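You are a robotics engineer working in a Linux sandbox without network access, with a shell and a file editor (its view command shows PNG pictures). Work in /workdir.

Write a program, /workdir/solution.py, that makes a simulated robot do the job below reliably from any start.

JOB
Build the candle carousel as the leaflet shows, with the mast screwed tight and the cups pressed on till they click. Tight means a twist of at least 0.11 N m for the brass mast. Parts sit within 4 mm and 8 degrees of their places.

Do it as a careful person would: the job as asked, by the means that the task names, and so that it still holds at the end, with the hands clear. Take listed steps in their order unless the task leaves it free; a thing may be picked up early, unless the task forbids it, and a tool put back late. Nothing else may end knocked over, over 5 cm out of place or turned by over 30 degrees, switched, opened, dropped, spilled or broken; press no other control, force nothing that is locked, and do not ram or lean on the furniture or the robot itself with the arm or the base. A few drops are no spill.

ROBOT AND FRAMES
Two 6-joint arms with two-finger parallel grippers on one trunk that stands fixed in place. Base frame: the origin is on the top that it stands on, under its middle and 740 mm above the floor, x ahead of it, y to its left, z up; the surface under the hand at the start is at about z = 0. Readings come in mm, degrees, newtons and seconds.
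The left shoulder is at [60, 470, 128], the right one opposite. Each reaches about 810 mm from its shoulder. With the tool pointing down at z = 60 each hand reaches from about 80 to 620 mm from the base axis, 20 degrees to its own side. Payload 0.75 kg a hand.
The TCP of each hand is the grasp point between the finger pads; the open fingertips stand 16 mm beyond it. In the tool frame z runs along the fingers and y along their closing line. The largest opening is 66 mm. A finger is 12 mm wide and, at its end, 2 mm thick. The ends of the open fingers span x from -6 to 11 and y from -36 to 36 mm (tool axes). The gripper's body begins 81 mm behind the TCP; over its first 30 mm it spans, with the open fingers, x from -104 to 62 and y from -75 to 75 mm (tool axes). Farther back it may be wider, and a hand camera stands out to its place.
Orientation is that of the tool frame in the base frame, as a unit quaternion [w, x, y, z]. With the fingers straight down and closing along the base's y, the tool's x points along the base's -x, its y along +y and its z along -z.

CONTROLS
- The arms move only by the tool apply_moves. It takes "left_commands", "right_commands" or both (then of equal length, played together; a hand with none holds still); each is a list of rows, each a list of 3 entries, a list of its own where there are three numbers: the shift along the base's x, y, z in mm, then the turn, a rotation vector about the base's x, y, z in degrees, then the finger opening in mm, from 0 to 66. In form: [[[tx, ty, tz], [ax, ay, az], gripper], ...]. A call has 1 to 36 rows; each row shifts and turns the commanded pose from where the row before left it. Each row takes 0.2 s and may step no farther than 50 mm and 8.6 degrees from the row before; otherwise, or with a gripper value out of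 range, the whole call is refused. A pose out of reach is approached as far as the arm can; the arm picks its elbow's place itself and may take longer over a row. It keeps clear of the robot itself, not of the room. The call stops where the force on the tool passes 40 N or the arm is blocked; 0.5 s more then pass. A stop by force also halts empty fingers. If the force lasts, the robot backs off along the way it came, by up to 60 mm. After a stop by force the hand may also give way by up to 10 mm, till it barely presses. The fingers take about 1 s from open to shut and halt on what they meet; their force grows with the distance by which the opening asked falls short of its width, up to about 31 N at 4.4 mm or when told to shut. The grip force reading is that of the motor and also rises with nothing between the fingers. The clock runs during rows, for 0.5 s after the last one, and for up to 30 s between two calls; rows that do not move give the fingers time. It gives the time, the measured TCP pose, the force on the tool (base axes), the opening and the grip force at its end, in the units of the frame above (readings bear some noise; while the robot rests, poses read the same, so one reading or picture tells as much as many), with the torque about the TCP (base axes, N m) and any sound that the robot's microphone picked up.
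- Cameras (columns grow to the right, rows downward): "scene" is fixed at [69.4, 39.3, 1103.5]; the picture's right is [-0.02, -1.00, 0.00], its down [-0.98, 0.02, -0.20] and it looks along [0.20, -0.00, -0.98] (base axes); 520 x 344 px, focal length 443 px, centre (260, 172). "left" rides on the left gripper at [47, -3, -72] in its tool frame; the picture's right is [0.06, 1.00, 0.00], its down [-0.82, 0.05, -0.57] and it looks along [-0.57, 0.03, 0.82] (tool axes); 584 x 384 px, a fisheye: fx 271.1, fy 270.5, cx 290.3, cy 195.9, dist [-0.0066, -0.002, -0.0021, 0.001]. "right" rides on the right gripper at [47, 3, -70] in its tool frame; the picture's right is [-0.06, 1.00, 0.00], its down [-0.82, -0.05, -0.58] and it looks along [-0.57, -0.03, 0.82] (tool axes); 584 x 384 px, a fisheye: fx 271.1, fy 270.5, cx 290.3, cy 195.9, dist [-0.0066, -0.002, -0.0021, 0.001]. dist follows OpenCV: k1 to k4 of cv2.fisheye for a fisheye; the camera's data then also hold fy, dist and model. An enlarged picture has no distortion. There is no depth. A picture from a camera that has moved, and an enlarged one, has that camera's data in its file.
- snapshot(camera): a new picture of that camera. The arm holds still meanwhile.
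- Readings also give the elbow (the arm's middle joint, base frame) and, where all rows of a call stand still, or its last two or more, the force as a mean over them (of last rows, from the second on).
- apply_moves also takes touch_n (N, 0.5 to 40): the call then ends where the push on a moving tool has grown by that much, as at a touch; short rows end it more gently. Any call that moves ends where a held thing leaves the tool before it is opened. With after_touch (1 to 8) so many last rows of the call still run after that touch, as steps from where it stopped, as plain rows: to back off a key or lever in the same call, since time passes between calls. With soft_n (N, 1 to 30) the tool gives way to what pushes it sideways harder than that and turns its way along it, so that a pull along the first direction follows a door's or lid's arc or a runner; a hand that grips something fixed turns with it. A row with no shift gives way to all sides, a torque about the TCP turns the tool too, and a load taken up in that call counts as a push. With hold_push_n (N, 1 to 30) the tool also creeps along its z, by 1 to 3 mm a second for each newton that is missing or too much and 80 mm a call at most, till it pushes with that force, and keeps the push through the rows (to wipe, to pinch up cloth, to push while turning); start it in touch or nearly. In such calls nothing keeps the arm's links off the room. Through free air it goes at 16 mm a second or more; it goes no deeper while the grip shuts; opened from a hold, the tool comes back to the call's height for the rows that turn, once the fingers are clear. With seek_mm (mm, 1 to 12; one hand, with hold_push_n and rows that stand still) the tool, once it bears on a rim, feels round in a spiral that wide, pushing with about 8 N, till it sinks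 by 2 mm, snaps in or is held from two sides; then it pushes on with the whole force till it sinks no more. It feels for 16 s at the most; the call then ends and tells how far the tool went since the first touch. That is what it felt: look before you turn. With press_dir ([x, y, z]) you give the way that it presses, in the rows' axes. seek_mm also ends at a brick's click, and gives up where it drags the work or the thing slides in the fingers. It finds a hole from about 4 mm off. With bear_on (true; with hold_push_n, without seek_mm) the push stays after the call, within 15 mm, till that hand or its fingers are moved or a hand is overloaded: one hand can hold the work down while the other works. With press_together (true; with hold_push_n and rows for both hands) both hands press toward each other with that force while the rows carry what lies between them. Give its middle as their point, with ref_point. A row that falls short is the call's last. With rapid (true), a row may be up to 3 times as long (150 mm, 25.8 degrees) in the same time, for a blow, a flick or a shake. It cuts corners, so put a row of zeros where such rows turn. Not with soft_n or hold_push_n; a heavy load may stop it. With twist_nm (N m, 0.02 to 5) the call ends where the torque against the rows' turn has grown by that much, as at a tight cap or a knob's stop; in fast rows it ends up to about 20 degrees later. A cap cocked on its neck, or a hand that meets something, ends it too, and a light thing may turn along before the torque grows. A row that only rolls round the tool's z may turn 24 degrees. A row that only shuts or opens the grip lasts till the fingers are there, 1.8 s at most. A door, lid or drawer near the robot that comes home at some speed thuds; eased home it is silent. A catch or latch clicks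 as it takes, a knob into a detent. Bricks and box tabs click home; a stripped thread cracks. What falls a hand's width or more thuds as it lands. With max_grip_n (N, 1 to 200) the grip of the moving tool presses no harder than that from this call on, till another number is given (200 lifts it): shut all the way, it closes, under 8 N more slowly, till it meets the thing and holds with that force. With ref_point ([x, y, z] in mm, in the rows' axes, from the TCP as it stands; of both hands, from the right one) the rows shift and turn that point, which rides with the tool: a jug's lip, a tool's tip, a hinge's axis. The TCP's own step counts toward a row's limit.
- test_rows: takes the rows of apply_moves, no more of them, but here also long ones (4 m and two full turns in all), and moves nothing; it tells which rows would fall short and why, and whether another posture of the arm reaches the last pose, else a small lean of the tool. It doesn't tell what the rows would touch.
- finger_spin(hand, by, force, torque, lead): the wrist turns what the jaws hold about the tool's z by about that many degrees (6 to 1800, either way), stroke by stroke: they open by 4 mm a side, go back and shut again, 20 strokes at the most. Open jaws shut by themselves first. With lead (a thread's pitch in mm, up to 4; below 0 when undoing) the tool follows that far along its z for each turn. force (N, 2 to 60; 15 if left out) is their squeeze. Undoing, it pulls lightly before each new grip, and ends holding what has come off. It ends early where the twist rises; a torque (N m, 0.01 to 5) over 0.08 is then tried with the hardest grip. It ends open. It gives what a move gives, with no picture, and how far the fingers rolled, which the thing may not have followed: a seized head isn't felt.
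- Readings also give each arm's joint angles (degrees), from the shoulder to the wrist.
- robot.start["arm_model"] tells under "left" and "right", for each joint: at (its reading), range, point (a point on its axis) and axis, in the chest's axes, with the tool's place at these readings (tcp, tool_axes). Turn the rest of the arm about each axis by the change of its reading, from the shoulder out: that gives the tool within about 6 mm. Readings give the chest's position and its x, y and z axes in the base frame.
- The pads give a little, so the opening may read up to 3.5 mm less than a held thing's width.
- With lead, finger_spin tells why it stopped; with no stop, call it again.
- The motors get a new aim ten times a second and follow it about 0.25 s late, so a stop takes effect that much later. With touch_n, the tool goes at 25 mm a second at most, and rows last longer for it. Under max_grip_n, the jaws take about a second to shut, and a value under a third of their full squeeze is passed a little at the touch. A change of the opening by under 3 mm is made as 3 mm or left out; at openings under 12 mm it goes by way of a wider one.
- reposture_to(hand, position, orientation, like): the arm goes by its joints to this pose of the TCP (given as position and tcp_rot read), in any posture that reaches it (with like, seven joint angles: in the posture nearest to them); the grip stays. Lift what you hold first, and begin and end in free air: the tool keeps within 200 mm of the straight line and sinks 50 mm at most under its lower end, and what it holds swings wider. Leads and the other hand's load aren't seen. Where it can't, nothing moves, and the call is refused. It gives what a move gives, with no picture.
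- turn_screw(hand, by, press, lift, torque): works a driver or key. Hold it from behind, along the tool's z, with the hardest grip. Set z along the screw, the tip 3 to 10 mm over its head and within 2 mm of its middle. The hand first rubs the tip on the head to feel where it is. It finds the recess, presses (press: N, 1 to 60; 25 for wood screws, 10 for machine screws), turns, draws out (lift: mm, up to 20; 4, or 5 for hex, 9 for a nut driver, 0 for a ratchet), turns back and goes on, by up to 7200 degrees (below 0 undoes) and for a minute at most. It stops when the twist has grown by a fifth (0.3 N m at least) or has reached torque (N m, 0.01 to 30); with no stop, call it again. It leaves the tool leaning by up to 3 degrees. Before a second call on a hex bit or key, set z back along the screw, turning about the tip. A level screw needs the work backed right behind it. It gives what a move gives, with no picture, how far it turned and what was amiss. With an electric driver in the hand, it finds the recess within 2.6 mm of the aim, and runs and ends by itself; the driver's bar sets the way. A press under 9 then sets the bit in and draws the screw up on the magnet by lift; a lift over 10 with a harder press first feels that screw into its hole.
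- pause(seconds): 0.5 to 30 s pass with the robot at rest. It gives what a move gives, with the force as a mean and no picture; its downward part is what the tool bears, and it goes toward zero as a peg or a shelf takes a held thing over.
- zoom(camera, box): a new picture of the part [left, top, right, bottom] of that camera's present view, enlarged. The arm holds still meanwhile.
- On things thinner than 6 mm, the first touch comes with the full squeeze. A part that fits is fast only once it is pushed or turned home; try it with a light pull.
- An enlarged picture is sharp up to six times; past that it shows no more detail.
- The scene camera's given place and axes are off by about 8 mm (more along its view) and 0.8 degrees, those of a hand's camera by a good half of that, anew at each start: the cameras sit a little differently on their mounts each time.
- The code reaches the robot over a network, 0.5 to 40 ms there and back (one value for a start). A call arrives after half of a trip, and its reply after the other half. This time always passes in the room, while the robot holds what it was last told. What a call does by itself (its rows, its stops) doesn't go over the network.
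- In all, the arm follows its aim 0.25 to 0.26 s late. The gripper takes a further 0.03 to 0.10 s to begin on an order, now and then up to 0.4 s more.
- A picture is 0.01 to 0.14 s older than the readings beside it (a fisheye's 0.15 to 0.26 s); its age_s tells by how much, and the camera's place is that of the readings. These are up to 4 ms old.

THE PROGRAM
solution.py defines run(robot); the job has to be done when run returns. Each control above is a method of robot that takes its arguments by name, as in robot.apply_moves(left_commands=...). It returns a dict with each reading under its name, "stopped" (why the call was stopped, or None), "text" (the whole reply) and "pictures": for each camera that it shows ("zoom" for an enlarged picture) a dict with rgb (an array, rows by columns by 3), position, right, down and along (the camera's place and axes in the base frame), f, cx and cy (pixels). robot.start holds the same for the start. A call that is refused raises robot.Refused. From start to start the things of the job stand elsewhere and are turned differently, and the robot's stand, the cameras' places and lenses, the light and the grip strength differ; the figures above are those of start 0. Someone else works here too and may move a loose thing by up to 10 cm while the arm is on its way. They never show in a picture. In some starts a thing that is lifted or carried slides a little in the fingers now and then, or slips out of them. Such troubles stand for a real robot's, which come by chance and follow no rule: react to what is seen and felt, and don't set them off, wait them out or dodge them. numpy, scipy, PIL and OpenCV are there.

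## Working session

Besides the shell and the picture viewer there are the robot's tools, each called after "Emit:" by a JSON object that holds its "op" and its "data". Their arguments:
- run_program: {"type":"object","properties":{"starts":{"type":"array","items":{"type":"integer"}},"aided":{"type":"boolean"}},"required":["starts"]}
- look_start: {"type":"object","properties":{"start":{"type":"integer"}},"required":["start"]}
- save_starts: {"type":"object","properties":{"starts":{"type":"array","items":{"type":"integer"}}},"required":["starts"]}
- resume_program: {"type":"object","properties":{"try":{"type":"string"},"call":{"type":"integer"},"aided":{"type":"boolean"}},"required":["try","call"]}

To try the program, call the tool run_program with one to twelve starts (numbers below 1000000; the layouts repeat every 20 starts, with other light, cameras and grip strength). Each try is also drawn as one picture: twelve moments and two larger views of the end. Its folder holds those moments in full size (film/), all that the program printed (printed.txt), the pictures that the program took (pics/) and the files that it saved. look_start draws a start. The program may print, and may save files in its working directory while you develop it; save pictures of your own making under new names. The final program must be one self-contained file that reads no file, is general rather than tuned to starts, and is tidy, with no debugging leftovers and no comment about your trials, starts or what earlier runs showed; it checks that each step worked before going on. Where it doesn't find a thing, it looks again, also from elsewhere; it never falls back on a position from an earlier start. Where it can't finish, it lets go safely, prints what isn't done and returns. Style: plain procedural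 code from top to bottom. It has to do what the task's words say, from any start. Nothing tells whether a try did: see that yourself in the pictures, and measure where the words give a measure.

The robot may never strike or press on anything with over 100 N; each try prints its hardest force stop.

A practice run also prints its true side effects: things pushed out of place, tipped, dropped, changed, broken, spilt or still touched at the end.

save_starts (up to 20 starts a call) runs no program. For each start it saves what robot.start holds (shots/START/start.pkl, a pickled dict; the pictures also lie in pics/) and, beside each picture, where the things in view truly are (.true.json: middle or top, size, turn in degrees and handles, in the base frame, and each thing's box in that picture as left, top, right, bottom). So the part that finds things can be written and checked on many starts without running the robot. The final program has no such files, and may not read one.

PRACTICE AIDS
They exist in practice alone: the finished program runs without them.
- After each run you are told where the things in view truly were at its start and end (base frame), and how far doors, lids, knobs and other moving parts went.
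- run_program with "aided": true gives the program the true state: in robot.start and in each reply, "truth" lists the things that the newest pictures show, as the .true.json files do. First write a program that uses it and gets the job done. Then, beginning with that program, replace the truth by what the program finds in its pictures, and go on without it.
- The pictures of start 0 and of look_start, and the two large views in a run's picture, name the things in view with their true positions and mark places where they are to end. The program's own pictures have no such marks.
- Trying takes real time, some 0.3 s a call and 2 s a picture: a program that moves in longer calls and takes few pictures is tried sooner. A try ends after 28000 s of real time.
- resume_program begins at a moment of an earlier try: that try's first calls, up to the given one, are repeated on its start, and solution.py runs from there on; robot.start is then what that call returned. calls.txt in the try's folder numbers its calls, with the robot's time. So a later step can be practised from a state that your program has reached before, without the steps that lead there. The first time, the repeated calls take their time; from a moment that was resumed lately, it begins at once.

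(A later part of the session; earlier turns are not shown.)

Emit:
{"op": "run_program", "data": {"starts": [200,201,202,203,204,205,206,207,208,209], "aided": false}}

```text
start 200: the program ran to its end; ended at 751 s after 583 calls; force stops 0; side effects: none; picture: runs/048_start200/film.png
truly, at the start (base frame, mm): chime candle middle [425.0, -190.0, 53.0], turned -90.0 degrees; chime candle middle [425.0, -240.0, 53.0], turned -90.0 degrees; chime candle middle [425.0, -290.0, 53.0], turned -90.0 degrees; brass fan wheel middle [425.0, 256.0, 29.0], turned -99.0 degrees; red star middle [265.0, 200.0, 43.0], turned -90.0 degrees; brass mast middle [295.0, 95.0, 84.0], turned -90.0 degrees; brass candle cup middle [293.0, -251.0, 24.0], turned 38.0 degrees; brass candle cup middle [169.0, -201.0, 19.0], turned 97.0 degrees; brass candle cup middle [355.0, -396.0, 24.0], turned 152.0 degrees; red iron base middle [355.0, -40.0, 21.0], turned -90.0 degrees; green work board middle [445.0, -40.0, 18.0], turned -90.0 degrees; leaflet middle [599.0, -40.0, 142.0], turned -90.0 degrees
truly, at the end (base frame, mm): chime candle middle [331.0, -2.0, 72.0], turned -65.0 degrees; chime candle middle [330.0, -82.0, 72.0], turned -92.0 degrees; chime candle middle [401.0, -43.0, 72.0], turned -93.0 degrees; brass fan wheel middle [354.0, -42.0, 171.0], turned -91.0 degrees; red star middle [354.0, -42.0, 207.0], turned -91.0 degrees; brass mast middle [354.0, -42.0, 98.0], turned -84.0 degrees; brass candle cup middle [401.0, -42.0, 38.0], turned 67.0 degrees; brass candle cup middle [330.0, -82.0, 38.0], turned 7.0 degrees; brass candle cup middle [331.0, -1.0, 38.0], turned 167.0 degrees; red iron base middle [354.0, -42.0, 21.0], turned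 -91.0 degrees
The carousel is built.

start 201: the program ran to its end; ended at 773 s after 581 calls; force stops 0; side effects: none; picture: runs/048_start201/film.png
truly, at the start (base frame, mm): chime candle middle [425.0, -190.0, 53.0], turned -90.0 degrees; chime candle middle [425.0, -240.0, 53.0], turned -90.0 degrees; chime candle middle [425.0, -290.0, 53.0], turned -90.0 degrees; brass fan wheel middle [387.0, 122.0, 29.0], turned -92.0 degrees; red star middle [265.0, 200.0, 43.0], turned -90.0 degrees; brass mast middle [295.0, 95.0, 84.0], turned -90.0 degrees; brass candle cup middle [244.0, -123.0, 24.0], turned -6.0 degrees; brass candle cup middle [429.0, -357.0, 24.0], turned 177.0 degrees; brass candle cup middle [286.0, -256.0, 24.0], turned 59.0 degrees; red iron base middle [355.0, -40.0, 21.0], turned -90.0 degrees; green work board middle [445.0, -40.0, 18.0], turned -90.0 degrees; leaflet middle [599.0, -40.0, 142.0], turned -90.0 degrees
truly, at the end (base frame, mm): chime candle middle [331.0, 1.0, 72.0], turned -63.0 degrees; chime candle middle [331.0, -79.0, 72.0], turned -94.0 degrees; chime candle middle [402.0, -40.0, 72.0], turned -73.0 degrees; brass fan wheel middle [354.0, -39.0, 171.0], turned -91.0 degrees; red star middle [355.0, -40.0, 207.0], turned -91.0 degrees; brass mast middle [355.0, -39.0, 98.0], turned -81.0 degrees; brass candle cup middle [331.0, 2.0, 38.0], turned -15.0 degrees; brass candle cup middle [331.0, -80.0, 38.0], turned -165.0 degrees; brass candle cup middle [402.0, -39.0, 38.0], turned 74.0 degrees; red iron base middle [355.0, -39.0, 21.0], turned -90.0 degrees
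The carousel is built.

start 202: the program ran to its end; ended at 710 s after 583 calls; force stops 0; side effects: none; picture: runs/048_start202/film.png
truly, at the start (base frame, mm): chime candle middle [425.0, -90.0, 53.0], turned -90.0 degrees; chime candle middle [425.0, -140.0, 53.0], turned -90.0 degrees; chime candle middle [425.0, -190.0, 53.0], turned -90.0 degrees; brass fan wheel middle [430.0, 372.0, 29.0], turned 83.0 degrees; red star middle [265.0, 300.0, 43.0], turned -90.0 degrees; brass mast middle [295.0, 195.0, 84.0], turned -90.0 degrees; brass candle cup middle [383.0, 188.0, 24.0], turned 155.0 degrees; brass candle cup middle [195.0, 40.0, 24.0], turned -4.0 degrees; brass candle cup middle [234.0, -254.0, 24.0], turned 171.0 degrees; red iron base middle [355.0, 60.0, 21.0], turned -90.0 degrees; green work board middle [445.0, 60.0, 18.0], turned -90.0 degrees; leaflet middle [599.0, 60.0, 142.0], turned -90.0 degrees
truly, at the end (base frame, mm): chime candle middle [332.0, 102.0, 72.0], turned -78.0 degrees; chime candle middle [402.0, 60.0, 72.0], turned 178.0 degrees; chime candle middle [331.0, 20.0, 72.0], turned -91.0 degrees; brass fan wheel middle [354.0, 61.0, 171.0], turned 43.0 degrees; red star middle [354.0, 61.0, 207.0], turned -91.0 degrees; brass mast middle [355.0, 60.0, 98.0], turned -80.0 degrees; brass candle cup middle [402.0, 60.0, 38.0], turned 157.0 degrees; brass candle cup middle [331.0, 101.0, 38.0], turned 45.0 degrees; brass candle cup middle [331.0, 20.0, 38.0], turned -145.0 degrees; red iron base middle [355.0, 60.0, 21.0], turned -90.0 degrees; soap bar middle [310.0, -685.0, 9.0], turned -2.0 degrees
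The carousel is built.

start 203: the program ran to its end; ended at 809 s after 626 calls; force stops 0; side effects: none; picture: runs/048_start203/film.png
truly, at the start (base frame, mm): chime candle middle [425.0, -140.0, 53.0], turned -90.0 degrees; chime candle middle [425.0, -190.0, 53.0], turned -90.0 degrees; chime candle middle [425.0, -240.0, 53.0], turned -90.0 degrees; brass fan wheel middle [430.0, 313.0, 29.0], turned -178.0 degrees; red star middle [265.0, 250.0, 43.0], turned -90.0 degrees; brass mast middle [295.0, 145.0, 84.0], turned -90.0 degrees; brass candle cup middle [452.0, -295.0, 24.0], turned -97.0 degrees; brass candle cup middle [238.0, 45.0, 24.0], turned 73.0 degrees; brass candle cup middle [350.0, -107.0, 24.0], turned 164.0 degrees; red iron base middle [355.0, 10.0, 21.0], turned -90.0 degrees; green work board middle [445.0, 10.0, 18.0], turned -90.0 degrees; leaflet middle [599.0, 10.0, 142.0], turned -90.0 degrees
truly, at the end (base frame, mm): chime candle middle [329.0, 53.0, 72.0], turned -144.0 degrees; chime candle middle [326.0, -29.0, 72.0], turned -95.0 degrees; chime candle middle [398.0, 8.0, 72.0], turned -93.0 degrees; brass fan wheel middle [351.0, 10.0, 171.0], turned 176.0 degrees; red star middle [350.0, 11.0, 207.0], turned -93.0 degrees; brass mast middle [351.0, 10.0, 98.0], turned -87.0 degrees; brass candle cup middle [326.0, -29.0, 38.0], turned -99.0 degrees; brass candle cup middle [398.0, 8.0, 38.0], turned 56.0 degrees; brass candle cup middle [329.0, 52.0, 38.0], turned 159.0 degrees
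The carousel is built.

start 204: the program ran to its end; ended at 714 s after 575 calls; force stops 0; side effects: none; picture: runs/048_start204/film.png
truly, at the start (base frame, mm): chime candle middle [425.0, -90.0, 53.0], turned -90.0 degrees; chime candle middle [425.0, -140.0, 53.0], turned -90.0 degrees; chime candle middle [425.0, -190.0, 53.0], turned -90.0 degrees; brass fan wheel middle [435.0, 368.0, 29.0], turned 34.0 degrees; red star middle [265.0, 300.0, 43.0], turned -90.0 degrees; brass mast middle [295.0, 195.0, 84.0], turned -90.0 degrees; brass candle cup middle [209.0, 265.0, 24.0], turned -52.0 degrees; brass candle cup middle [223.0, -32.0, 24.0], turned -132.0 degrees; brass candle cup middle [298.0, -260.0, 24.0], turned -164.0 degrees; red iron base middle [355.0, 60.0, 21.0], turned -90.0 degrees; green work board middle [445.0, 60.0, 18.0], turned -90.0 degrees; leaflet middle [599.0, 60.0, 142.0], turned -90.0 degrees
truly, at the end (base frame, mm): chime candle middle [328.0, 102.0, 72.0], turned -96.0 degrees; chime candle middle [395.0, 54.0, 72.0], turned 171.0 degrees; chime candle middle [321.0, 21.0, 72.0], turned -97.0 degrees; brass fan wheel middle [348.0, 58.0, 171.0], turned -5.0 degrees; red star middle [348.0, 58.0, 207.0], turned -96.0 degrees; brass mast middle [348.0, 59.0, 98.0], turned -90.0 degrees; brass candle cup middle [395.0, 54.0, 38.0], turned 144.0 degrees; brass candle cup middle [329.0, 102.0, 38.0], turned -134.0 degrees; brass candle cup middle [321.0, 21.0, 38.0], turned -123.0 degrees; red iron base middle [348.0, 59.0, 21.0], turned -96.0 degrees; soap bar middle [310.0, -685.0, 9.0], turned -2.0 degrees
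truly, parts that move: red mailer left inner wall turns from 90 (shut) to 0 (open) degrees: 0 at the start, 0 to 0 on the way, 0 at the end; red mailer left wall top turns from 90 (shut) to 0 (open) degrees: 0 at the start, 0 to 0 on the way, 0 at the end; red mailer left back ear turns from 90 (shut) to 0 (open) degrees: 0 at the start, 0 to 0 on the way, 0 at the end; red mailer left outer wall turns from 90 (shut) to 0 (open) degrees: -0 at the start, -0 to -0 on the way, -0 at the end
The carousel is built.

start 205: the program ran to its end; ended at 781 s after 608 calls; force stops 0; side effects: none; picture: runs/048_start205/film.png
truly, at the start (base frame, mm): chime candle middle [425.0, -90.0, 53.0], turned -90.0 degrees; chime candle middle [425.0, -140.0, 53.0], turned -90.0 degrees; chime candle middle [425.0, -190.0, 53.0], turned -90.0 degrees; brass fan wheel middle [387.0, 232.0, 29.0], turned 175.0 degrees; red star middle [265.0, 300.0, 43.0], turned -90.0 degrees; brass mast middle [295.0, 195.0, 84.0], turned -90.0 degrees; brass candle cup middle [284.0, -291.0, 24.0], turned -142.0 degrees; brass candle cup middle [194.0, -175.0, 24.0], turned 33.0 degrees; brass candle cup middle [372.0, -237.0, 24.0], turned 118.0 degrees; red iron base middle [355.0, 60.0, 21.0], turned -90.0 degrees; green work board middle [445.0, 60.0, 18.0], turned -90.0 degrees; leaflet middle [599.0, 60.0, 142.0], turned -90.0 degrees
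truly, at the end (base frame, mm): chime candle middle [327.0, 102.0, 72.0], turned -105.0 degrees; chime candle middle [309.0, 23.0, 72.0], turned -101.0 degrees; chime candle middle [386.0, 47.0, 72.0], turned -58.0 degrees; brass fan wheel middle [340.0, 58.0, 171.0], turned 123.0 degrees; red star middle [340.0, 57.0, 207.0], turned -102.0 degrees; brass mast middle [341.0, 58.0, 98.0], turned -92.0 degrees; brass candle cup middle [386.0, 47.0, 38.0], turned -160.0 degrees; brass candle cup middle [327.0, 103.0, 38.0], turned 39.0 degrees; brass candle cup middle [309.0, 23.0, 38.0], turned 73.0 degrees; red iron base middle [341.0, 58.0, 21.0], turned -103.0 degrees; soap bar middle [310.0, -685.0, 9.0], turned -2.0 degrees
truly, parts that move: red mailer left inner wall turns from 90 (shut) to 0 (open) degrees: 0 at the start, 0 to 0 on the way, 0 at the end; red mailer left back ear turns from 90 (shut) to 0 (open) degrees: 0 at the start, 0 to 0 on the way, 0 at the end; red mailer left outer wall turns from 90 (shut) to 0 (open) degrees: -0 at the start, -0 to -0 on the way, -0 at the end
The carousel is built.

start 206: the program ran to its end; ended at 757 s after 675 calls; force stops 0; side effects: none; picture: runs/048_start206/film.png
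truly, at the start (base frame, mm): chime candle middle [425.0, -140.0, 53.0], turned -90.0 degrees; chime candle middle [425.0, -190.0, 53.0], turned -90.0 degrees; chime candle middle [425.0, -240.0, 53.0], turned -90.0 degrees; brass fan wheel middle [410.0, 292.0, 29.0], turned -76.0 degrees; red star middle [265.0, 250.0, 43.0], turned -90.0 degrees; brass mast middle [295.0, 145.0, 84.0], turned -90.0 degrees; brass candle cup middle [433.0, 131.0, 24.0], turned -127.0 degrees; brass candle cup middle [340.0, -193.0, 24.0], turned 28.0 degrees; brass candle cup middle [267.0, -175.0, 24.0], turned 135.0 degrees; red iron base middle [355.0, 10.0, 21.0], turned -90.0 degrees; green work board middle [445.0, 10.0, 18.0], turned -90.0 degrees; leaflet middle [599.0, 10.0, 142.0], turned -90.0 degrees
truly, at the end (base frame, mm): chime candle middle [311.0, -23.0, 72.0], turned -101.0 degrees; chime candle middle [387.0, 3.0, 72.0], turned -85.0 degrees; chime candle middle [325.0, 56.0, 72.0], turned -175.0 degrees; brass fan wheel middle [341.0, 12.0, 171.0], turned -101.0 degrees; red star middle [342.0, 12.0, 207.0], turned -100.0 degrees; brass mast middle [341.0, 12.0, 98.0], turned -91.0 degrees; brass candle cup middle [325.0, 56.0, 38.0], turned -138.0 degrees; brass candle cup middle [311.0, -24.0, 38.0], turned 53.0 degrees; brass candle cup middle [388.0, 4.0, 38.0], turned 166.0 degrees
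The carousel is built.

start 207: the program ran to its end; ended at 904 s after 689 calls; force stops 0; side effects: none; picture: runs/048_start207/film.png
truly, at the start (base frame, mm): chime candle middle [425.0, -140.0, 53.0], turned -90.0 degrees; chime candle middle [425.0, -190.0, 53.0], turned -90.0 degrees; chime candle middle [425.0, -240.0, 53.0], turned -90.0 degrees; brass fan wheel middle [419.0, 341.0, 29.0], turned 121.0 degrees; red star middle [265.0, 250.0, 43.0], turned -90.0 degrees; brass mast middle [295.0, 145.0, 84.0], turned -90.0 degrees; brass candle cup middle [169.0, -230.0, 15.0], turned -19.0 degrees; brass candle cup middle [219.0, -132.0, 24.0], turned -142.0 degrees; brass candle cup middle [287.0, -100.0, 24.0], turned -175.0 degrees; red iron base middle [355.0, 10.0, 21.0], turned -90.0 degrees; green work board middle [445.0, 10.0, 18.0], turned -90.0 degrees; leaflet middle [599.0, 10.0, 142.0], turned -90.0 degrees
truly, at the end (base frame, mm): chime candle middle [331.0, 51.0, 72.0], turned -141.0 degrees; chime candle middle [327.0, -30.0, 72.0], turned -96.0 degrees; chime candle middle [400.0, 8.0, 72.0], turned -92.0 degrees; brass fan wheel middle [352.0, 10.0, 171.0], turned 88.0 degrees; red star middle [352.0, 10.0, 207.0], turned -93.0 degrees; brass mast middle [353.0, 10.0, 98.0], turned -122.0 degrees; brass candle cup middle [327.0, -30.0, 38.0], turned -86.0 degrees; brass candle cup middle [399.0, 8.0, 38.0], turned -144.0 degrees; brass candle cup middle [331.0, 51.0, 38.0], turned 131.0 degrees
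truly, parts that move: red mailer left inner wall turns from 90 (shut) to 0 (open) degrees: 0 at the start, 0 to 0 on the way, 0 at the end
The carousel is built.

start 208: the program ran to its end; ended at 789 s after 569 calls; force stops 0; side effects: none; picture: runs/048_start208/film.png
truly, at the start (base frame, mm): chime candle middle [425.0, -90.0, 53.0], turned -90.0 degrees; chime candle middle [425.0, -140.0, 53.0], turned -90.0 degrees; chime candle middle [425.0, -190.0, 53.0], turned -90.0 degrees; brass fan wheel middle [173.0, 312.0, 23.0], turned 78.0 degrees; red star middle [265.0, 300.0, 43.0], turned -90.0 degrees; brass mast middle [295.0, 195.0, 84.0], turned -90.0 degrees; brass candle cup middle [360.0, -131.0, 24.0], turned 127.0 degrees; brass candle cup middle [176.0, 18.0, 20.0], turned 94.0 degrees; brass candle cup middle [318.0, -249.0, 24.0], turned -116.0 degrees; red iron base middle [355.0, 60.0, 21.0], turned -90.0 degrees; green work board middle [445.0, 60.0, 18.0], turned -90.0 degrees; leaflet middle [599.0, 60.0, 142.0], turned -90.0 degrees
truly, at the end (base frame, mm): chime candle middle [330.0, 101.0, 72.0], turned -125.0 degrees; chime candle middle [398.0, 56.0, 72.0], turned 173.0 degrees; chime candle middle [325.0, 20.0, 72.0], turned -97.0 degrees; brass fan wheel middle [351.0, 59.0, 171.0], turned -92.0 degrees; red star middle [351.0, 58.0, 207.0], turned -92.0 degrees; brass mast middle [351.0, 59.0, 98.0], turned -84.0 degrees; brass candle cup middle [330.0, 101.0, 38.0], turned 89.0 degrees; brass candle cup middle [398.0, 56.0, 38.0], turned 135.0 degrees; brass candle cup middle [325.0, 20.0, 38.0], turned -128.0 degrees; red iron base middle [351.0, 59.0, 21.0], turned -94.0 degrees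; soap bar middle [310.0, -685.0, 9.0], turned -2.0 degrees
truly, parts that move: red mailer left inner wall turns from 90 (shut) to 0 (open) degrees: 0 at the start, 0 to 0 on the way, 0 at the end
The carousel is built.

start 209: the program ran to its end; ended at 805 s after 651 calls; force stops 0; side effects: none; picture: runs/048_start209/film.png
truly, at the start (base frame, mm): chime candle middle [375.0, -140.0, 53.0], turned -90.0 degrees; chime candle middle [375.0, -190.0, 53.0], turned -90.0 degrees; chime candle middle [375.0, -240.0, 53.0], turned -90.0 degrees; brass fan wheel middle [357.0, 294.0, 29.0], turned -20.0 degrees; red star middle [215.0, 250.0, 43.0], turned -90.0 degrees; brass mast middle [245.0, 145.0, 84.0], turned -90.0 degrees; brass candle cup middle [328.0, -216.0, 24.0], turned 93.0 degrees; brass candle cup middle [199.0, -276.0, 24.0], turned -7.0 degrees; brass candle cup middle [286.0, -101.0, 24.0], turned 7.0 degrees; red iron base middle [305.0, 10.0, 21.0], turned -90.0 degrees; green work board middle [395.0, 10.0, 18.0], turned -90.0 degrees; leaflet middle [549.0, 10.0, 142.0], turned -90.0 degrees
truly, at the end (base frame, mm): chime candle middle [282.0, 52.0, 72.0], turned -78.0 degrees; chime candle middle [281.0, -30.0, 72.0], turned -91.0 degrees; chime candle middle [352.0, 11.0, 72.0], turned -75.0 degrees; brass fan wheel middle [305.0, 11.0, 171.0], turned -45.0 degrees; red star middle [305.0, 11.0, 207.0], turned 89.0 degrees; brass mast middle [305.0, 11.0, 98.0], turned -80.0 degrees; brass candle cup middle [281.0, -30.0, 38.0], turned 127.0 degrees; brass candle cup middle [352.0, 10.0, 38.0], turned -7.0 degrees; brass candle cup middle [281.0, 51.0, 38.0], turned 7.0 degrees
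The carousel is built.
```

Emit:
{"op": "run_program", "data": {"starts": [210,211,212,213,214,215,216,217,218,219], "aided": false}}

```text
start 210: the program ran to its end; ended at 694 s after 558 calls; force stops 0; side effects: none; picture: runs/049_start210/film.png
truly, at the start (base frame, mm): chime candle middle [425.0, -90.0, 53.0], turned -90.0 degrees; chime candle middle [425.0, -140.0, 53.0], turned -90.0 degrees; chime candle middle [425.0, -190.0, 53.0], turned -90.0 degrees; brass fan wheel middle [460.0, 363.0, 29.0], turned 94.0 degrees; red star middle [265.0, 300.0, 43.0], turned -90.0 degrees; brass mast middle [295.0, 195.0, 84.0], turned -90.0 degrees; brass candle cup middle [220.0, 30.0, 24.0], turned 176.0 degrees; brass candle cup middle [466.0, -29.0, 24.0], turned 172.0 degrees; brass candle cup middle [203.0, -271.0, 24.0], turned -127.0 degrees; red iron base middle [355.0, 60.0, 21.0], turned -90.0 degrees; green work board middle [445.0, 60.0, 18.0], turned -90.0 degrees; leaflet middle [599.0, 60.0, 142.0], turned -90.0 degrees
truly, at the end (base frame, mm): chime candle middle [330.0, 101.0, 72.0], turned -125.0 degrees; chime candle middle [398.0, 57.0, 72.0], turned 174.0 degrees; chime candle middle [324.0, 20.0, 72.0], turned -94.0 degrees; brass fan wheel middle [351.0, 59.0, 171.0], turned 86.0 degrees; red star middle [351.0, 59.0, 207.0], turned -94.0 degrees; brass mast middle [351.0, 59.0, 98.0], turned -100.0 degrees; brass candle cup middle [398.0, 57.0, 38.0], turned 82.0 degrees; brass candle cup middle [330.0, 102.0, 38.0], turned 169.0 degrees; brass candle cup middle [325.0, 20.0, 38.0], turned -84.0 degrees; red iron base middle [351.0, 59.0, 21.0], turned -94.0 degrees; soap bar middle [310.0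, -685.0, 9.0], turned -2.0 degrees
truly, parts that move: red mailer left inner wall turns from 90 (shut) to 0 (open) degrees: 0 at the start, 0 to 0 on the way, 0 at the end
The carousel is built.

start 211: the program ran to its end; ended at 711 s after 549 calls; force stops 0; side effects: none; picture: runs/049_start211/film.png
truly, at the start (base frame, mm): chime candle middle [425.0, -140.0, 53.0], turned -90.0 degrees; chime candle middle [425.0, -190.0, 53.0], turned -90.0 degrees; chime candle middle [425.0, -240.0, 53.0], turned -90.0 degrees; brass fan wheel middle [180.0, 143.0, 29.0], turned -173.0 degrees; red star middle [265.0, 250.0, 43.0], turned -90.0 degrees; brass mast middle [295.0, 145.0, 84.0], turned -90.0 degrees; brass candle cup middle [303.0, -340.0, 24.0], turned 24.0 degrees; brass candle cup middle [226.0, -341.0, 24.0], turned 161.0 degrees; brass candle cup middle [170.0, 12.0, 19.0], turned -92.0 degrees; red iron base middle [355.0, 10.0, 21.0], turned -90.0 degrees; green work board middle [445.0, 10.0, 18.0], turned -90.0 degrees; leaflet middle [599.0, 10.0, 142.0], turned -90.0 degrees
truly, at the end (base frame, mm): chime candle middle [331.0, 51.0, 72.0], turned -79.0 degrees; chime candle middle [331.0, -30.0, 72.0], turned -93.0 degrees; chime candle middle [402.0, 10.0, 72.0], turned -90.0 degrees; brass fan wheel middle [355.0, 10.0, 171.0], turned -179.0 degrees; red star middle [356.0, 10.0, 207.0], turned -90.0 degrees; brass mast middle [355.0, 10.0, 98.0], turned -82.0 degrees; brass candle cup middle [402.0, 10.0, 38.0], turned 22.0 degrees; brass candle cup middle [331.0, -30.0, 38.0], turned 127.0 degrees; brass candle cup middle [331.0, 51.0, 38.0], turned 15.0 degrees
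truly, parts that move: red mailer left inner wall turns from 90 (shut) to 0 (open) degrees: 0 at the start, 0 to 0 on the way, 0 at the end
The carousel is built.

start 212: the program ran to its end; ended at 734 s after 583 calls; force stops 0; side effects: none; picture: runs/049_start212/film.png
truly, at the start (base frame, mm): chime candle middle [375.0, -140.0, 53.0], turned -90.0 degrees; chime candle middle [375.0, -190.0, 53.0], turned -90.0 degrees; chime candle middle [375.0, -240.0, 53.0], turned -90.0 degrees; brass fan wheel middle [355.0, 245.0, 29.0], turned -90.0 degrees; red star middle [215.0, 250.0, 43.0], turned -90.0 degrees; brass mast middle [245.0, 145.0, 84.0], turned -90.0 degrees; brass candle cup middle [300.0, -194.0, 24.0], turned 49.0 degrees; brass candle cup middle [160.0, -222.0, 24.0], turned -33.0 degrees; brass candle cup middle [185.0, -45.0, 24.0], turned 60.0 degrees; red iron base middle [305.0, 10.0, 21.0], turned -90.0 degrees; green work board middle [395.0, 10.0, 18.0], turned -90.0 degrees; leaflet middle [549.0, 10.0, 142.0], turned -90.0 degrees
truly, at the end (base frame, mm): chime candle middle [278.0, 53.0, 72.0], turned -124.0 degrees; chime candle middle [272.0, -28.0, 72.0], turned -94.0 degrees; chime candle middle [346.0, 7.0, 72.0], turned -78.0 degrees; brass fan wheel middle [299.0, 10.0, 171.0], turned -94.0 degrees; red star middle [299.0, 11.0, 207.0], turned 87.0 degrees; brass mast middle [299.0, 10.0, 98.0], turned -87.0 degrees; brass candle cup middle [272.0, -28.0, 38.0], turned 62.0 degrees; brass candle cup middle [279.0, 53.0, 38.0], turned -56.0 degrees; brass candle cup middle [346.0, 7.0, 38.0], turned 65.0 degrees
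truly, parts that move: red mailer left inner wall turns from 90 (shut) to 0 (open) degrees: 0 at the start, 0 to 0 on the way, 0 at the end
The carousel is built.

start 213: the program ran to its end; ended at 776 s after 625 calls; force stops 0; side effects: none; picture: runs/049_start213/film.png
truly, at the start (base frame, mm): chime candle middle [375.0, -140.0, 53.0], turned -90.0 degrees; chime candle middle [375.0, -190.0, 53.0], turned -90.0 degrees; chime candle middle [375.0, -240.0, 53.0], turned -90.0 degrees; brass fan wheel middle [305.0, 324.0, 29.0], turned 2.0 degrees; red star middle [215.0, 250.0, 43.0], turned -90.0 degrees; brass mast middle [245.0, 145.0, 84.0], turned -90.0 degrees; brass candle cup middle [148.0, -274.0, 24.0], turned 144.0 degrees; brass candle cup middle [213.0, -333.0, 24.0], turned 84.0 degrees; brass candle cup middle [209.0, -200.0, 24.0], turned -117.0 degrees; red iron base middle [305.0, 10.0, 21.0], turned -90.0 degrees; green work board middle [395.0, 10.0, 18.0], turned -90.0 degrees; leaflet middle [549.0, 10.0, 142.0], turned -90.0 degrees
truly, at the end (base frame, mm): chime candle middle [281.0, 52.0, 72.0], turned -80.0 degrees; chime candle middle [281.0, -30.0, 72.0], turned -90.0 degrees; chime candle middle [351.0, 11.0, 72.0], turned -75.0 degrees; brass fan wheel middle [304.0, 11.0, 171.0], turned -2.0 degrees; red star middle [304.0, 10.0, 207.0], turned 91.0 degrees; brass mast middle [304.0, 11.0, 98.0], turned -81.0 degrees; brass candle cup middle [281.0, -30.0, 38.0], turned -173.0 degrees; brass candle cup middle [351.0, 10.0, 38.0], turned 85.0 degrees; brass candle cup middle [281.0, 51.0, 38.0], turned -123.0 degrees
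truly, parts that move: red mailer left inner wall turns from 90 (shut) to 0 (open) degrees: 0 at the start, 0 to 0 on the way, 0 at the end
The carousel is built.

start 214: the program ran to its end; ended at 764 s after 591 calls; force stops 0; side effects: none; picture: runs/049_start214/film.png
truly, at the start (base frame, mm): chime candle middle [425.0, -90.0, 53.0], turned -90.0 degrees; chime candle middle [425.0, -140.0, 53.0], turned -90.0 degrees; chime candle middle [425.0, -190.0, 53.0], turned -90.0 degrees; brass fan wheel middle [458.0, 361.0, 29.0], turned -165.0 degrees; red star middle [265.0, 300.0, 43.0], turned -90.0 degrees; brass mast middle [295.0, 195.0, 84.0], turned -90.0 degrees; brass candle cup middle [323.0, -288.0, 24.0], turned -144.0 degrees; brass candle cup middle [382.0, -99.0, 24.0], turned -106.0 degrees; brass candle cup middle [170.0, -78.0, 19.0], turned -42.0 degrees; red iron base middle [355.0, 60.0, 21.0], turned -90.0 degrees; green work board middle [445.0, 60.0, 18.0], turned -90.0 degrees; leaflet middle [599.0, 60.0, 142.0], turned -90.0 degrees
truly, at the end (base frame, mm): chime candle middle [331.0, 101.0, 72.0], turned -77.0 degrees; chime candle middle [401.0, 61.0, 72.0], turned 173.0 degrees; chime candle middle [332.0, 19.0, 72.0], turned -92.0 degrees; brass fan wheel middle [354.0, 60.0, 171.0], turned -180.0 degrees; red star middle [355.0, 60.0, 207.0], turned -91.0 degrees; brass mast middle [355.0, 60.0, 98.0], turned -85.0 degrees; brass candle cup middle [331.0, 19.0, 38.0], turned -145.0 degrees; brass candle cup middle [331.0, 101.0, 38.0], turned -106.0 degrees; brass candle cup middle [402.0, 60.0, 38.0], turned -13.0 degrees; red iron base middle [355.0, 60.0, 21.0], turned -90.0 degrees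; soap bar middle [310.0, -685.0, 9.0], turned -2.0 degrees
truly, parts that move: red mailer left inner wall turns from 90 (shut) to 0 (open) degrees: 0 at the start, 0 to 0 on the way, 0 at the end
The carousel is built.

start 215: the program ran to its end; ended at 774 s after 611 calls; force stops 0; side effects: none; picture: runs/049_start215/film.png
truly, at the start (base frame, mm): chime candle middle [375.0, -140.0, 53.0], turned -90.0 degrees; chime candle middle [375.0, -190.0, 53.0], turned -90.0 degrees; chime candle middle [375.0, -240.0, 53.0], turned -90.0 degrees; brass fan wheel middle [314.0, 299.0, 29.0], turned 18.0 degrees; red star middle [215.0, 250.0, 43.0], turned -90.0 degrees; brass mast middle [245.0, 145.0, 84.0], turned -90.0 degrees; brass candle cup middle [362.0, 153.0, 24.0], turned -134.0 degrees; brass candle cup middle [307.0, -218.0, 24.0], turned -31.0 degrees; brass candle cup middle [118.0, -141.0, 15.0], turned -11.0 degrees; red iron base middle [305.0, 10.0, 21.0], turned -90.0 degrees; green work board middle [395.0, 10.0, 18.0], turned -90.0 degrees; leaflet middle [549.0, 10.0, 142.0], turned -90.0 degrees
truly, at the end (base frame, mm): chime candle middle [282.0, 51.0, 72.0], turned -79.0 degrees; chime candle middle [282.0, -30.0, 72.0], turned -90.0 degrees; chime candle middle [351.0, 10.0, 72.0], turned -71.0 degrees; brass fan wheel middle [305.0, 10.0, 171.0], turned -1.0 degrees; red star middle [304.0, 10.0, 207.0], turned 90.0 degrees; brass mast middle [305.0, 10.0, 98.0], turned -84.0 degrees; brass candle cup middle [352.0, 10.0, 38.0], turned -147.0 degrees; brass candle cup middle [281.0, -30.0, 38.0], turned -13.0 degrees; brass candle cup middle [281.0, 51.0, 38.0], turned -15.0 degrees
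truly, parts that move: red mailer left inner wall turns from 90 (shut) to 0 (open) degrees: 0 at the start, 0 to 0 on the way, 0 at the end
The carousel is built.

start 216: the program ran to its end; ended at 846 s after 644 calls; force stops 0; side effects: none; picture: runs/049_start216/film.png
truly, at the start (base frame, mm): chime candle middle [375.0, -140.0, 53.0], turned -90.0 degrees; chime candle middle [375.0, -190.0, 53.0], turned -90.0 degrees; chime candle middle [375.0, -240.0, 53.0], turned -90.0 degrees; brass fan wheel middle [317.0, 344.0, 29.0], turned 4.0 degrees; red star middle [215.0, 250.0, 43.0], turned -90.0 degrees; brass mast middle [245.0, 145.0, 84.0], turned -90.0 degrees; brass candle cup middle [143.0, -241.0, 24.0], turned -170.0 degrees; brass candle cup middle [347.0, 127.0, 24.0], turned 36.0 degrees; brass candle cup middle [183.0, 1.0, 24.0], turned -140.0 degrees; red iron base middle [305.0, 10.0, 21.0], turned -90.0 degrees; green work board middle [395.0, 10.0, 18.0], turned -90.0 degrees; leaflet middle [549.0, 10.0, 142.0], turned -90.0 degrees
truly, at the end (base frame, mm): chime candle middle [281.0, 52.0, 72.0], turned -118.0 degrees; chime candle middle [279.0, -30.0, 72.0], turned -93.0 degrees; chime candle middle [351.0, 9.0, 72.0], turned -75.0 degrees; brass fan wheel middle [303.0, 11.0, 171.0], turned -3.0 degrees; red star middle [304.0, 9.0, 207.0], turned 89.0 degrees; brass mast middle [303.0, 11.0, 98.0], turned -82.0 degrees; brass candle cup middle [350.0, 10.0, 38.0], turned -170.0 degrees; brass candle cup middle [281.0, 52.0, 38.0], turned 39.0 degrees; brass candle cup middle [279.0, -29.0, 38.0], turned -154.0 degrees
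truly, parts that move: red mailer left inner wall turns from 90 (shut) to 0 (open) degrees: 0 at the start, 0 to 0 on the way, 0 at the end
The carousel is built.

start 217: the program ran to its end; ended at 744 s after 606 calls; force stops 0; side effects: none; picture: runs/049_start217/film.png
truly, at the start (base frame, mm): chime candle middle [375.0, -140.0, 53.0], turned -90.0 degrees; chime candle middle [375.0, -190.0, 53.0], turned -90.0 degrees; chime candle middle [375.0, -240.0, 53.0], turned -90.0 degrees; brass fan wheel middle [363.0, 343.0, 29.0], turned 30.0 degrees; red star middle [215.0, 250.0, 43.0], turned -90.0 degrees; brass mast middle [245.0, 145.0, 84.0], turned -90.0 degrees; brass candle cup middle [356.0, 142.0, 24.0], turned 60.0 degrees; brass candle cup middle [300.0, -222.0, 24.0], turned -43.0 degrees; brass candle cup middle [274.0, -290.0, 24.0], turned -156.0 degrees; red iron base middle [305.0, 10.0, 21.0], turned -90.0 degrees; green work board middle [395.0, 10.0, 18.0], turned -90.0 degrees; leaflet middle [549.0, 10.0, 142.0], turned -90.0 degrees
truly, at the end (base frame, mm): chime candle middle [279.0, 52.0, 72.0], turned -127.0 degrees; chime candle middle [269.0, -28.0, 72.0], turned -99.0 degrees; chime candle middle [344.0, 5.0, 72.0], turned -82.0 degrees; brass fan wheel middle [297.0, 9.0, 171.0], turned -3.0 degrees; red star middle [297.0, 9.0, 207.0], turned 83.0 degrees; brass mast middle [297.0, 10.0, 98.0], turned -89.0 degrees; brass candle cup middle [278.0, 53.0, 38.0], turned 50.0 degrees; brass candle cup middle [269.0, -28.0, 38.0], turned -18.0 degrees; brass candle cup middle [344.0, 4.0, 38.0], turned -148.0 degrees
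The carousel is built.

start 218: the program ran to its end; ended at 696 s after 534 calls; force stops 0; side effects: none; picture: runs/049_start218/film.png
truly, at the start (base frame, mm): chime candle middle [425.0, -90.0, 53.0], turned -90.0 degrees; chime candle middle [425.0, -140.0, 53.0], turned -90.0 degrees; chime candle middle [425.0, -190.0, 53.0], turned -90.0 degrees; brass fan wheel middle [361.0, 345.0, 29.0], turned 8.0 degrees; red star middle [265.0, 300.0, 43.0], turned -90.0 degrees; brass mast middle [295.0, 195.0, 84.0], turned -90.0 degrees; brass candle cup middle [200.0, 227.0, 24.0], turned 67.0 degrees; brass candle cup middle [360.0, -85.0, 24.0], turned 155.0 degrees; brass candle cup middle [365.0, -211.0, 24.0], turned 150.0 degrees; red iron base middle [355.0, 60.0, 21.0], turned -90.0 degrees; green work board middle [445.0, 60.0, 18.0], turned -90.0 degrees; leaflet middle [599.0, 60.0, 142.0], turned -90.0 degrees
truly, at the end (base frame, mm): chime candle middle [330.0, 101.0, 72.0], turned -96.0 degrees; chime candle middle [397.0, 55.0, 72.0], turned 171.0 degrees; chime candle middle [324.0, 20.0, 72.0], turned -97.0 degrees; brass fan wheel middle [350.0, 58.0, 171.0], turned -6.0 degrees; red star middle [350.0, 58.0, 207.0], turned -96.0 degrees; brass mast middle [350.0, 59.0, 98.0], turned -88.0 degrees; brass candle cup middle [323.0, 20.0, 38.0], turned 78.0 degrees; brass candle cup middle [397.0, 55.0, 38.0], turned 45.0 degrees; brass candle cup middle [330.0, 101.0, 38.0], turned 158.0 degrees; red iron base middle [350.0, 59.0, 21.0], turned -95.0 degrees; soap bar middle [310.0, -685.0, 9.0], turned -2.0 degrees
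The carousel is built.

start 219: the program ran to its end; ended at 779 s after 642 calls; force stops 0; side effects: none; picture: runs/049_start219/film.png
truly, at the start (base frame, mm): chime candle middle [425.0, -190.0, 53.0], turned -90.0 degrees; chime candle middle [425.0, -240.0, 53.0], turned -90.0 degrees; chime candle middle [425.0, -290.0, 53.0], turned -90.0 degrees; brass fan wheel middle [423.0, 265.0, 29.0], turned -18.0 degrees; red star middle [265.0, 200.0, 43.0], turned -90.0 degrees; brass mast middle [295.0, 95.0, 84.0], turned -90.0 degrees; brass candle cup middle [241.0, 93.0, 24.0], turned 153.0 degrees; brass candle cup middle [237.0, -222.0, 24.0], turned -29.0 degrees; brass candle cup middle [175.0, -68.0, 20.0], turned 20.0 degrees; red iron base middle [355.0, -40.0, 21.0], turned -90.0 degrees; green work board middle [445.0, -40.0, 18.0], turned -90.0 degrees; leaflet middle [599.0, -40.0, 142.0], turned -90.0 degrees
truly, at the end (base frame, mm): chime candle middle [331.0, 1.0, 72.0], turned -62.0 degrees; chime candle middle [331.0, -81.0, 72.0], turned -90.0 degrees; chime candle middle [402.0, -41.0, 72.0], turned -72.0 degrees; brass fan wheel middle [355.0, -40.0, 171.0], turned -89.0 degrees; red star middle [355.0, -40.0, 207.0], turned -91.0 degrees; brass mast middle [355.0, -40.0, 98.0], turned -83.0 degrees; brass candle cup middle [331.0, -81.0, 38.0], turned -176.0 degrees; brass candle cup middle [402.0, -40.0, 38.0], turned -30.0 degrees; brass candle cup middle [332.0, 1.0, 38.0], turned 109.0 degrees; red iron base middle [355.0, -40.0, 21.0], turned -90.0 degrees
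The carousel is built.
```

```bash
cd /workdir; cmp solution.py solution_048.py && echo same; wc -l solution.py; ls runs | grep -E '^04[89]' | head -50; ls runs/048_start200 2>/dev/null
```

```text
same
1714 solution.py
048_start200
048_start201
048_start202
048_start203
048_start204
048_start205
048_start206
048_start207
048_start208
048_start209
049_start210
049_start211
049_start212
049_start213
049_start214
049_start215
049_start216
049_start217
049_start218
049_start219
calls.txt
film
film.png
pics
printed.txt
solution.py
```

```bash
cd /workdir; for d in runs/04[89]_start*; do n=$(wc -l < $d/calls.txt); rp=$(grep -c reposture_to $d/calls.txt); sn=$(grep -c snapshot $d/calls.txt); zm=$(grep -c zoom $d/calls.txt); echo "$d calls=$n repost=$rp snap=$sn zoom=$zm printed=$(wc -l < $d/printed.txt) last=$(tail -1 $d/calls.txt | cut -c1-80)"; done
```

```text
runs/048_start200 calls=583 repost=3 snap=16 zoom=135 printed=1 last=583 750.6 s apply_moves
runs/048_start201 calls=581 repost=3 snap=16 zoom=138 printed=1 last=581 773.0 s apply_moves
runs/048_start202 calls=583 repost=3 snap=16 zoom=151 printed=1 last=583 710.0 s apply_moves
runs/048_start203 calls=626 repost=3 snap=16 zoom=161 printed=1 last=626 808.9 s apply_moves
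runs/048_start204 calls=575 repost=3 snap=16 zoom=133 printed=1 last=575 713.6 s apply_moves
runs/048_start205 calls=608 repost=3 snap=28 zoom=135 printed=1 last=608 781.1 s apply_moves
runs/048_start206 calls=675 repost=3 snap=16 zoom=166 printed=1 last=675 757.5 s apply_moves
runs/048_start207 calls=689 repost=3 snap=28 zoom=161 printed=1 last=689 903.8 s apply_moves
runs/048_start208 calls=569 repost=3 snap=16 zoom=141 printed=1 last=569 789.2 s apply_moves
runs/048_start209 calls=651 repost=3 snap=16 zoom=172 printed=1 last=651 805.1 s apply_moves
runs/049_start210 calls=558 repost=3 snap=16 zoom=139 printed=1 last=558 694.5 s apply_moves
runs/049_start211 calls=549 repost=3 snap=16 zoom=130 printed=1 last=549 711.2 s apply_moves
runs/049_start212 calls=583 repost=3 snap=16 zoom=143 printed=1 last=583 733.8 s apply_moves
runs/049_start213 calls=625 repost=3 snap=16 zoom=157 printed=1 last=625 775.5 s apply_moves
runs/049_start214 calls=591 repost=3 snap=16 zoom=150 printed=1 last=591 763.5 s apply_moves
runs/049_start215 calls=611 repost=3 snap=16 zoom=155 printed=1 last=611 773.8 s apply_moves
runs/049_start216 calls=644 repost=3 snap=28 zoom=157 printed=1 last=644 846.5 s apply_moves
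runs/049_start217 calls=606 repost=3 snap=16 zoom=147 printed=1 last=606 743.7 s apply_moves
runs/049_start218 calls=534 repost=3 snap=16 zoom=127 printed=1 last=534 696.2 s apply_moves
runs/049_start219 calls=642 repost=3 snap=16 zoom=159 printed=1 last=642 779.4 s apply_moves
```

```bash
cd /workdir; cat runs/04[89]_start*/printed.txt | sort | uniq -c; for s in 048_start205 048_start207 049_start216; do echo == $s; grep -n -E 'snapshot|reposture|finger_spin' runs/$s/calls.txt | awk '{printf "%s ", $0; print ""}' | cut -c1-60 | tr '\n' ';'; echo; done; echo; sed -n 1,60p runs/048_start200/calls.txt
```

```text
     20 The carousel is built.
== 048_start205
1:1 0.8 s reposture_to ;3:3 5.0 s reposture_to ;15:15 20.1 s snapshot ;16:16 20.1 s snapshot ;19:19 23.6 s snapshot ;22:22 26.4 s snapshot ;25:25 29.0 s snapshot ;28:28 31.6 s snapshot ;31:31 34.3 s snapshot ;34:34 38.2 s snapshot ;38:38 43.4 s snapshot ;41:41 46.2 s snapshot ;44:44 48.7 s snapshot ;47:47 51.8 s snapshot ;50:50 55.0 s snapshot ;53:53 58.9 s snapshot ;57:57 65.1 s snapshot ;80:80 108.3 s snapshot ;102:102 139.7 s snapshot ;105:105 142.8 s snapshot ;108:108 145.2 s snapshot ;111:111 148.3 s snapshot ;114:114 151.6 s snapshot ;117:117 155.5 s snapshot ;121:121 161.0 s snapshot ;124:124 163.9 s snapshot ;127:127 166.4 s snapshot ;130:130 169.4 s snapshot ;133:133 172.7 s snapshot ;136:136 176.6 s snapshot ;249:249 386.8 s reposture_to ;
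== 048_start207
1:1 0.8 s reposture_to ;3:3 5.1 s reposture_to ;15:15 20.4 s snapshot ;16:16 20.4 s snapshot ;19:19 24.9 s snapshot ;42:42 56.3 s snapshot ;64:64 90.5 s snapshot ;67:67 95.2 s snapshot ;70:70 97.8 s snapshot ;73:73 100.9 s snapshot ;77:77 113.4 s snapshot ;81:81 125.0 s snapshot ;85:85 130.3 s snapshot ;88:88 133.4 s snapshot ;91:91 137.4 s snapshot ;94:94 142.3 s snapshot ;97:97 145.7 s snapshot ;100:100 150.4 s snapshot ;203:203 341.6 s reposture_to ;289:289 456.3 s snapshot ;292:292 459.5 s snapshot ;295:295 463.5 s snapshot ;298:298 468.4 s snapshot ;301:301 471.8 s snapshot ;304:304 476.5 s snapshot ;308:308 483.0 s snapshot ;311:311 487.5 s snapshot ;314:314 490.1 s snapshot ;317:317 493.2 s snapshot ;321:321 505.8 s snapshot ;325:325 517.4 s snapshot ;
== 049_start216
1:1 0.8 s reposture_to ;3:3 5.0 s reposture_to ;15:15 20.0 s snapshot ;16:16 20.0 s snapshot ;19:19 24.8 s snapshot ;42:42 62.8 s snapshot ;64:64 94.4 s snapshot ;67:67 97.3 s snapshot ;70:70 99.8 s snapshot ;73:73 103.0 s snapshot ;76:76 106.3 s snapshot ;79:79 110.2 s snapshot ;83:83 115.6 s snapshot ;86:86 118.6 s snapshot ;89:89 121.1 s snapshot ;92:92 124.2 s snapshot ;95:95 127.6 s snapshot ;98:98 131.5 s snapshot ;194:194 325.8 s reposture_to ;230:230 392.1 s snapshot ;233:233 395.0 s snapshot ;236:236 397.6 s snapshot ;239:239 400.7 s snapshot ;242:242 404.0 s snapshot ;245:245 407.9 s snapshot ;249:249 413.4 s snapshot ;252:252 416.3 s snapshot ;255:255 418.8 s snapshot ;258:258 421.9 s snapshot ;261:261 425.2 s snapshot ;264:264 429.3 s snapshot ;

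1 0.8 s reposture_to
2 4.3 s apply_moves
3 5.1 s reposture_to
4 8.6 s apply_moves
5 10.2 s apply_moves
6 10.2 s zoom
7 12.0 s apply_moves
8 12.0 s zoom
9 13.9 s apply_moves
10 15.7 s apply_moves
11 15.7 s zoom
12 17.4 s apply_moves
13 17.5 s zoom
14 19.4 s apply_moves
15 19.5 s snapshot
16 19.5 s snapshot
17 23.5 s apply_moves
18 24.3 s apply_moves
19 24.3 s snapshot
20 24.4 s zoom
21 27.4 s apply_moves
22 28.2 s apply_moves
23 28.2 s zoom
24 30.7 s apply_moves
25 31.5 s apply_moves
26 31.5 s zoom
27 36.1 s apply_moves
28 36.8 s apply_moves
29 36.9 s zoom
30 39.3 s apply_moves
31 40.0 s apply_moves
32 40.1 s zoom
33 43.3 s apply_moves
34 44.1 s apply_moves
35 44.1 s zoom
36 46.9 s apply_moves
37 47.7 s apply_moves
38 47.7 s zoom
39 53.6 s apply_moves
40 56.7 s apply_moves
41 57.4 s apply_moves
42 57.5 s snapshot
43 57.5 s zoom
44 60.7 s apply_moves
45 61.4 s apply_moves
46 61.5 s zoom
47 66.0 s apply_moves
48 66.7 s apply_moves
49 66.8 s zoom
50 72.2 s apply_moves
51 72.9 s apply_moves
52 72.9 s zoom
53 79.3 s apply_moves
54 80.0 s apply_moves
55 80.0 s zoom
56 83.2 s apply_moves
57 84.0 s apply_moves
58 84.0 s zoom
59 87.7 s apply_moves
60 88.5 s apply_moves
```

```bash
cd /workdir; grep -n -E '^def ' solution.py; grep -n -E 'snapshot|reposture_to' solution.py
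```

```text
23:def unit(v):
28:def turn(vector):
32:def turn_of(matrix):
36:def frame(position=(0, 0, 0), axes=np.eye(3)):
42:def inverse(pose):
46:def carry(pose, points):
50:def moved(pose, shift):
54:def twist(six):
58:def twist_of(pose):
62:def heading(azimuth):
66:def azimuth_of(vector):
70:def angle_between(a, b):
74:def swing(a, b):
79:def tool_axes(azimuth, lean):
93:def about(axis, angle):
101:def chain(hand, q):
111:def solve(hand, pose):
123:def joint_error(q, errors):
130:def read_pose(hand):
135:def true_joints(hand):
140:def tool_pose(hand):
144:def opening(hand):
156:def call(name, **arguments):
163:def anchor(hand):
175:def note_hanging(hand):
180:def play(hand, joints, grip=None, **options):
200:def paced(hand, start, goals, speed=1.0):
217:def follow(hand, path, speed=1.0, **options):
230:def line(hand, start, goal, step=12.0):
239:def slide(hand, goal, step=12.0, **options):
243:def wait(hand, rows=2, grip=None, **options):
247:def miss_of(pose, goal, point):
251:def nudge(hand, goal, point, height=1.2, tilt=1.2):
259:def settle(hand, goal, point, within=0.5, height=1.2, tilt=1.2, tries=7):
269:def lag_for(hand, force):
276:def view_of(hand, picture):
287:def project(view, points):
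298:def rays(view, pixels):
308:def in_picture(view, pixels, border=4):
316:def snapshot(hand):
320:def close_up(hand, points, border=12):
330:def turned(profile, step, at=(0, 0, 0)):
335:def faceted(faces, step, edges=None):
349:def hides(model, points, eye):
374:def turned_outline(solid, eye, coarse):
402:def outline(view, model, pose, screens=(), coarse=1.0):
414:def pixel_normals(view, pose, points, tangents):
420:def nearest_edges(view, pixels, normals, spread):
438:def refine(views, model, pose, prior, screens=(), spreads=(6, 4, 3, 2, 1.5, 1.5)):
473:def shifted_guesses(view, model, guesses, reach, screens=(), keep=4):
509:def locate(views, model, guesses, reach, prior, screens=(), good=0.78, rounds=4):
539:def prism(one, two, step):
543:def box(half_x, half_y, height):
571:def fingers(width, swell=0.0):
593:def column(radius, low, high, at=(0, 0)):
597:def ring(count, reach, height, radius):
611:def balls_of(kind, pose):
616:def gap_between(some, others):
620:def hand_boxes(width):
624:def pose_of(name):
631:def obstacles(without=()):
636:def arm_balls(hand):
642:def ease(hand, q):
650:def room(hand, q, balls, width, floor=0.0, load=None):
673:def load_of(hand):
678:def route(hand, goal, margin=22.0, tries=500):
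721:def travel(hand, goal):
730:def parked(hand):
734:def park(hand):
738:def go(hand, goal):
743:def viewpoint(hand, target, azimuth, lean, distance):
753:def viewpoints(hand, target, leans, distances):
758:def look_from(hand, pose):
766:def start_arm(hand):
776:def find_mount(hand):
795:def adjust():
840:def ramp(value, low, high):
844:def tints(view):
858:def layer(views, height):
868:def smooth(values, size):
872:def find_base(views):
882:def lies(kind, pose):
886:def stances(kind, lying):
897:def likely_places(views, kind, poses, count):
922:def named(kind):
926:def search(views, kind, lying):
945:def collides(name, pose):
956:def missing():
960:def keep_over_missing():
965:def enter(name, views, fallen):
978:def overviews(attempt):
987:def survey(fallen):
1003:def sight_base(hand, rough):
1016:def calibrate_arm(hand):
1038:def calibrate():
1058:def screens_near(point, views, but=None):
1065:def screens_for(view, name):
1069:def extent(name):
1074:def sight(view, name, reach, leeway):
1090:def sight_load(hand):
1108:def inspect(name, reach, leeway, looks=3):
1130:def confirm(name):
1160:def style_of(name):
1165:def grip_pose(grip, pose, azimuth, lean):
1171:def backed(pose, distance):
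1175:def floor_level():
1179:def grip_merit(hand, grip, pose, azimuth, lean, balls):
1193:def merits(grip, pose, without, azimuths=AZIMUTHS):
1200:def best_move(grip, taking, putting, symmetry):
1212:def free_spots(name, lying):
1233:def bearers(name):
1240:def upright(pose, level):
1244:def holds(hand):
1249:def find_again(name):
1257:def free_hand(hand):
1280:def pick(hand, name, lean, azimuth):
1324:def over(hand, seat, height):
1329:def above(hand, seat):
1333:def hover(hand, seat, height):
1341:def push(hand, force):
1349:def let_go(hand):
1357:def set_down(hand, spot):
1372:def ways_to_take(name):
1381:def next_move(names, seat, parent):
1409:def loose(kind):
1413:def fetch(kind, seat, parent):
1441:def shift_carousel(change):
1447:def sight_parent(hand, parent, reach):
1463:def seat_on(parent, point, spin=0):
1467:def find_carousel(hand):
1480:def insert(hand, parent, point, spin):
1523:def roll(hand, to, step, **options):
1529:def twist_felt(hand):
1533:def regrip_mast(hand):
1556:def tighten(hand):
1567:def screw_tight(hand):
1581:def press_home(hand, seat):
1592:def balance_star(hand, seat):
1612:def mount(kind, parent, point):
1644:def sits(hand, name, parent, point, spin):
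1673:def in_place(name, pose, seat):
1678:def hardest_first(kind, seats):
1690:def build():
1703:def run(robot):
169:        call("reposture_to", hand=hand, position=pose[:3, 3].tolist(), orientation=[w, x, y, z], like=RUN["read"][hand + "_joint angles"])
316:def snapshot(hand):
317:    return view_of(hand, call("snapshot", camera=hand)["pictures"][hand])
984:            yield snapshot(hand)
1007:        pose = find_base([snapshot(hand)])
1047:    pose = find_base([snapshot(hand) for hand in HANDS])
```

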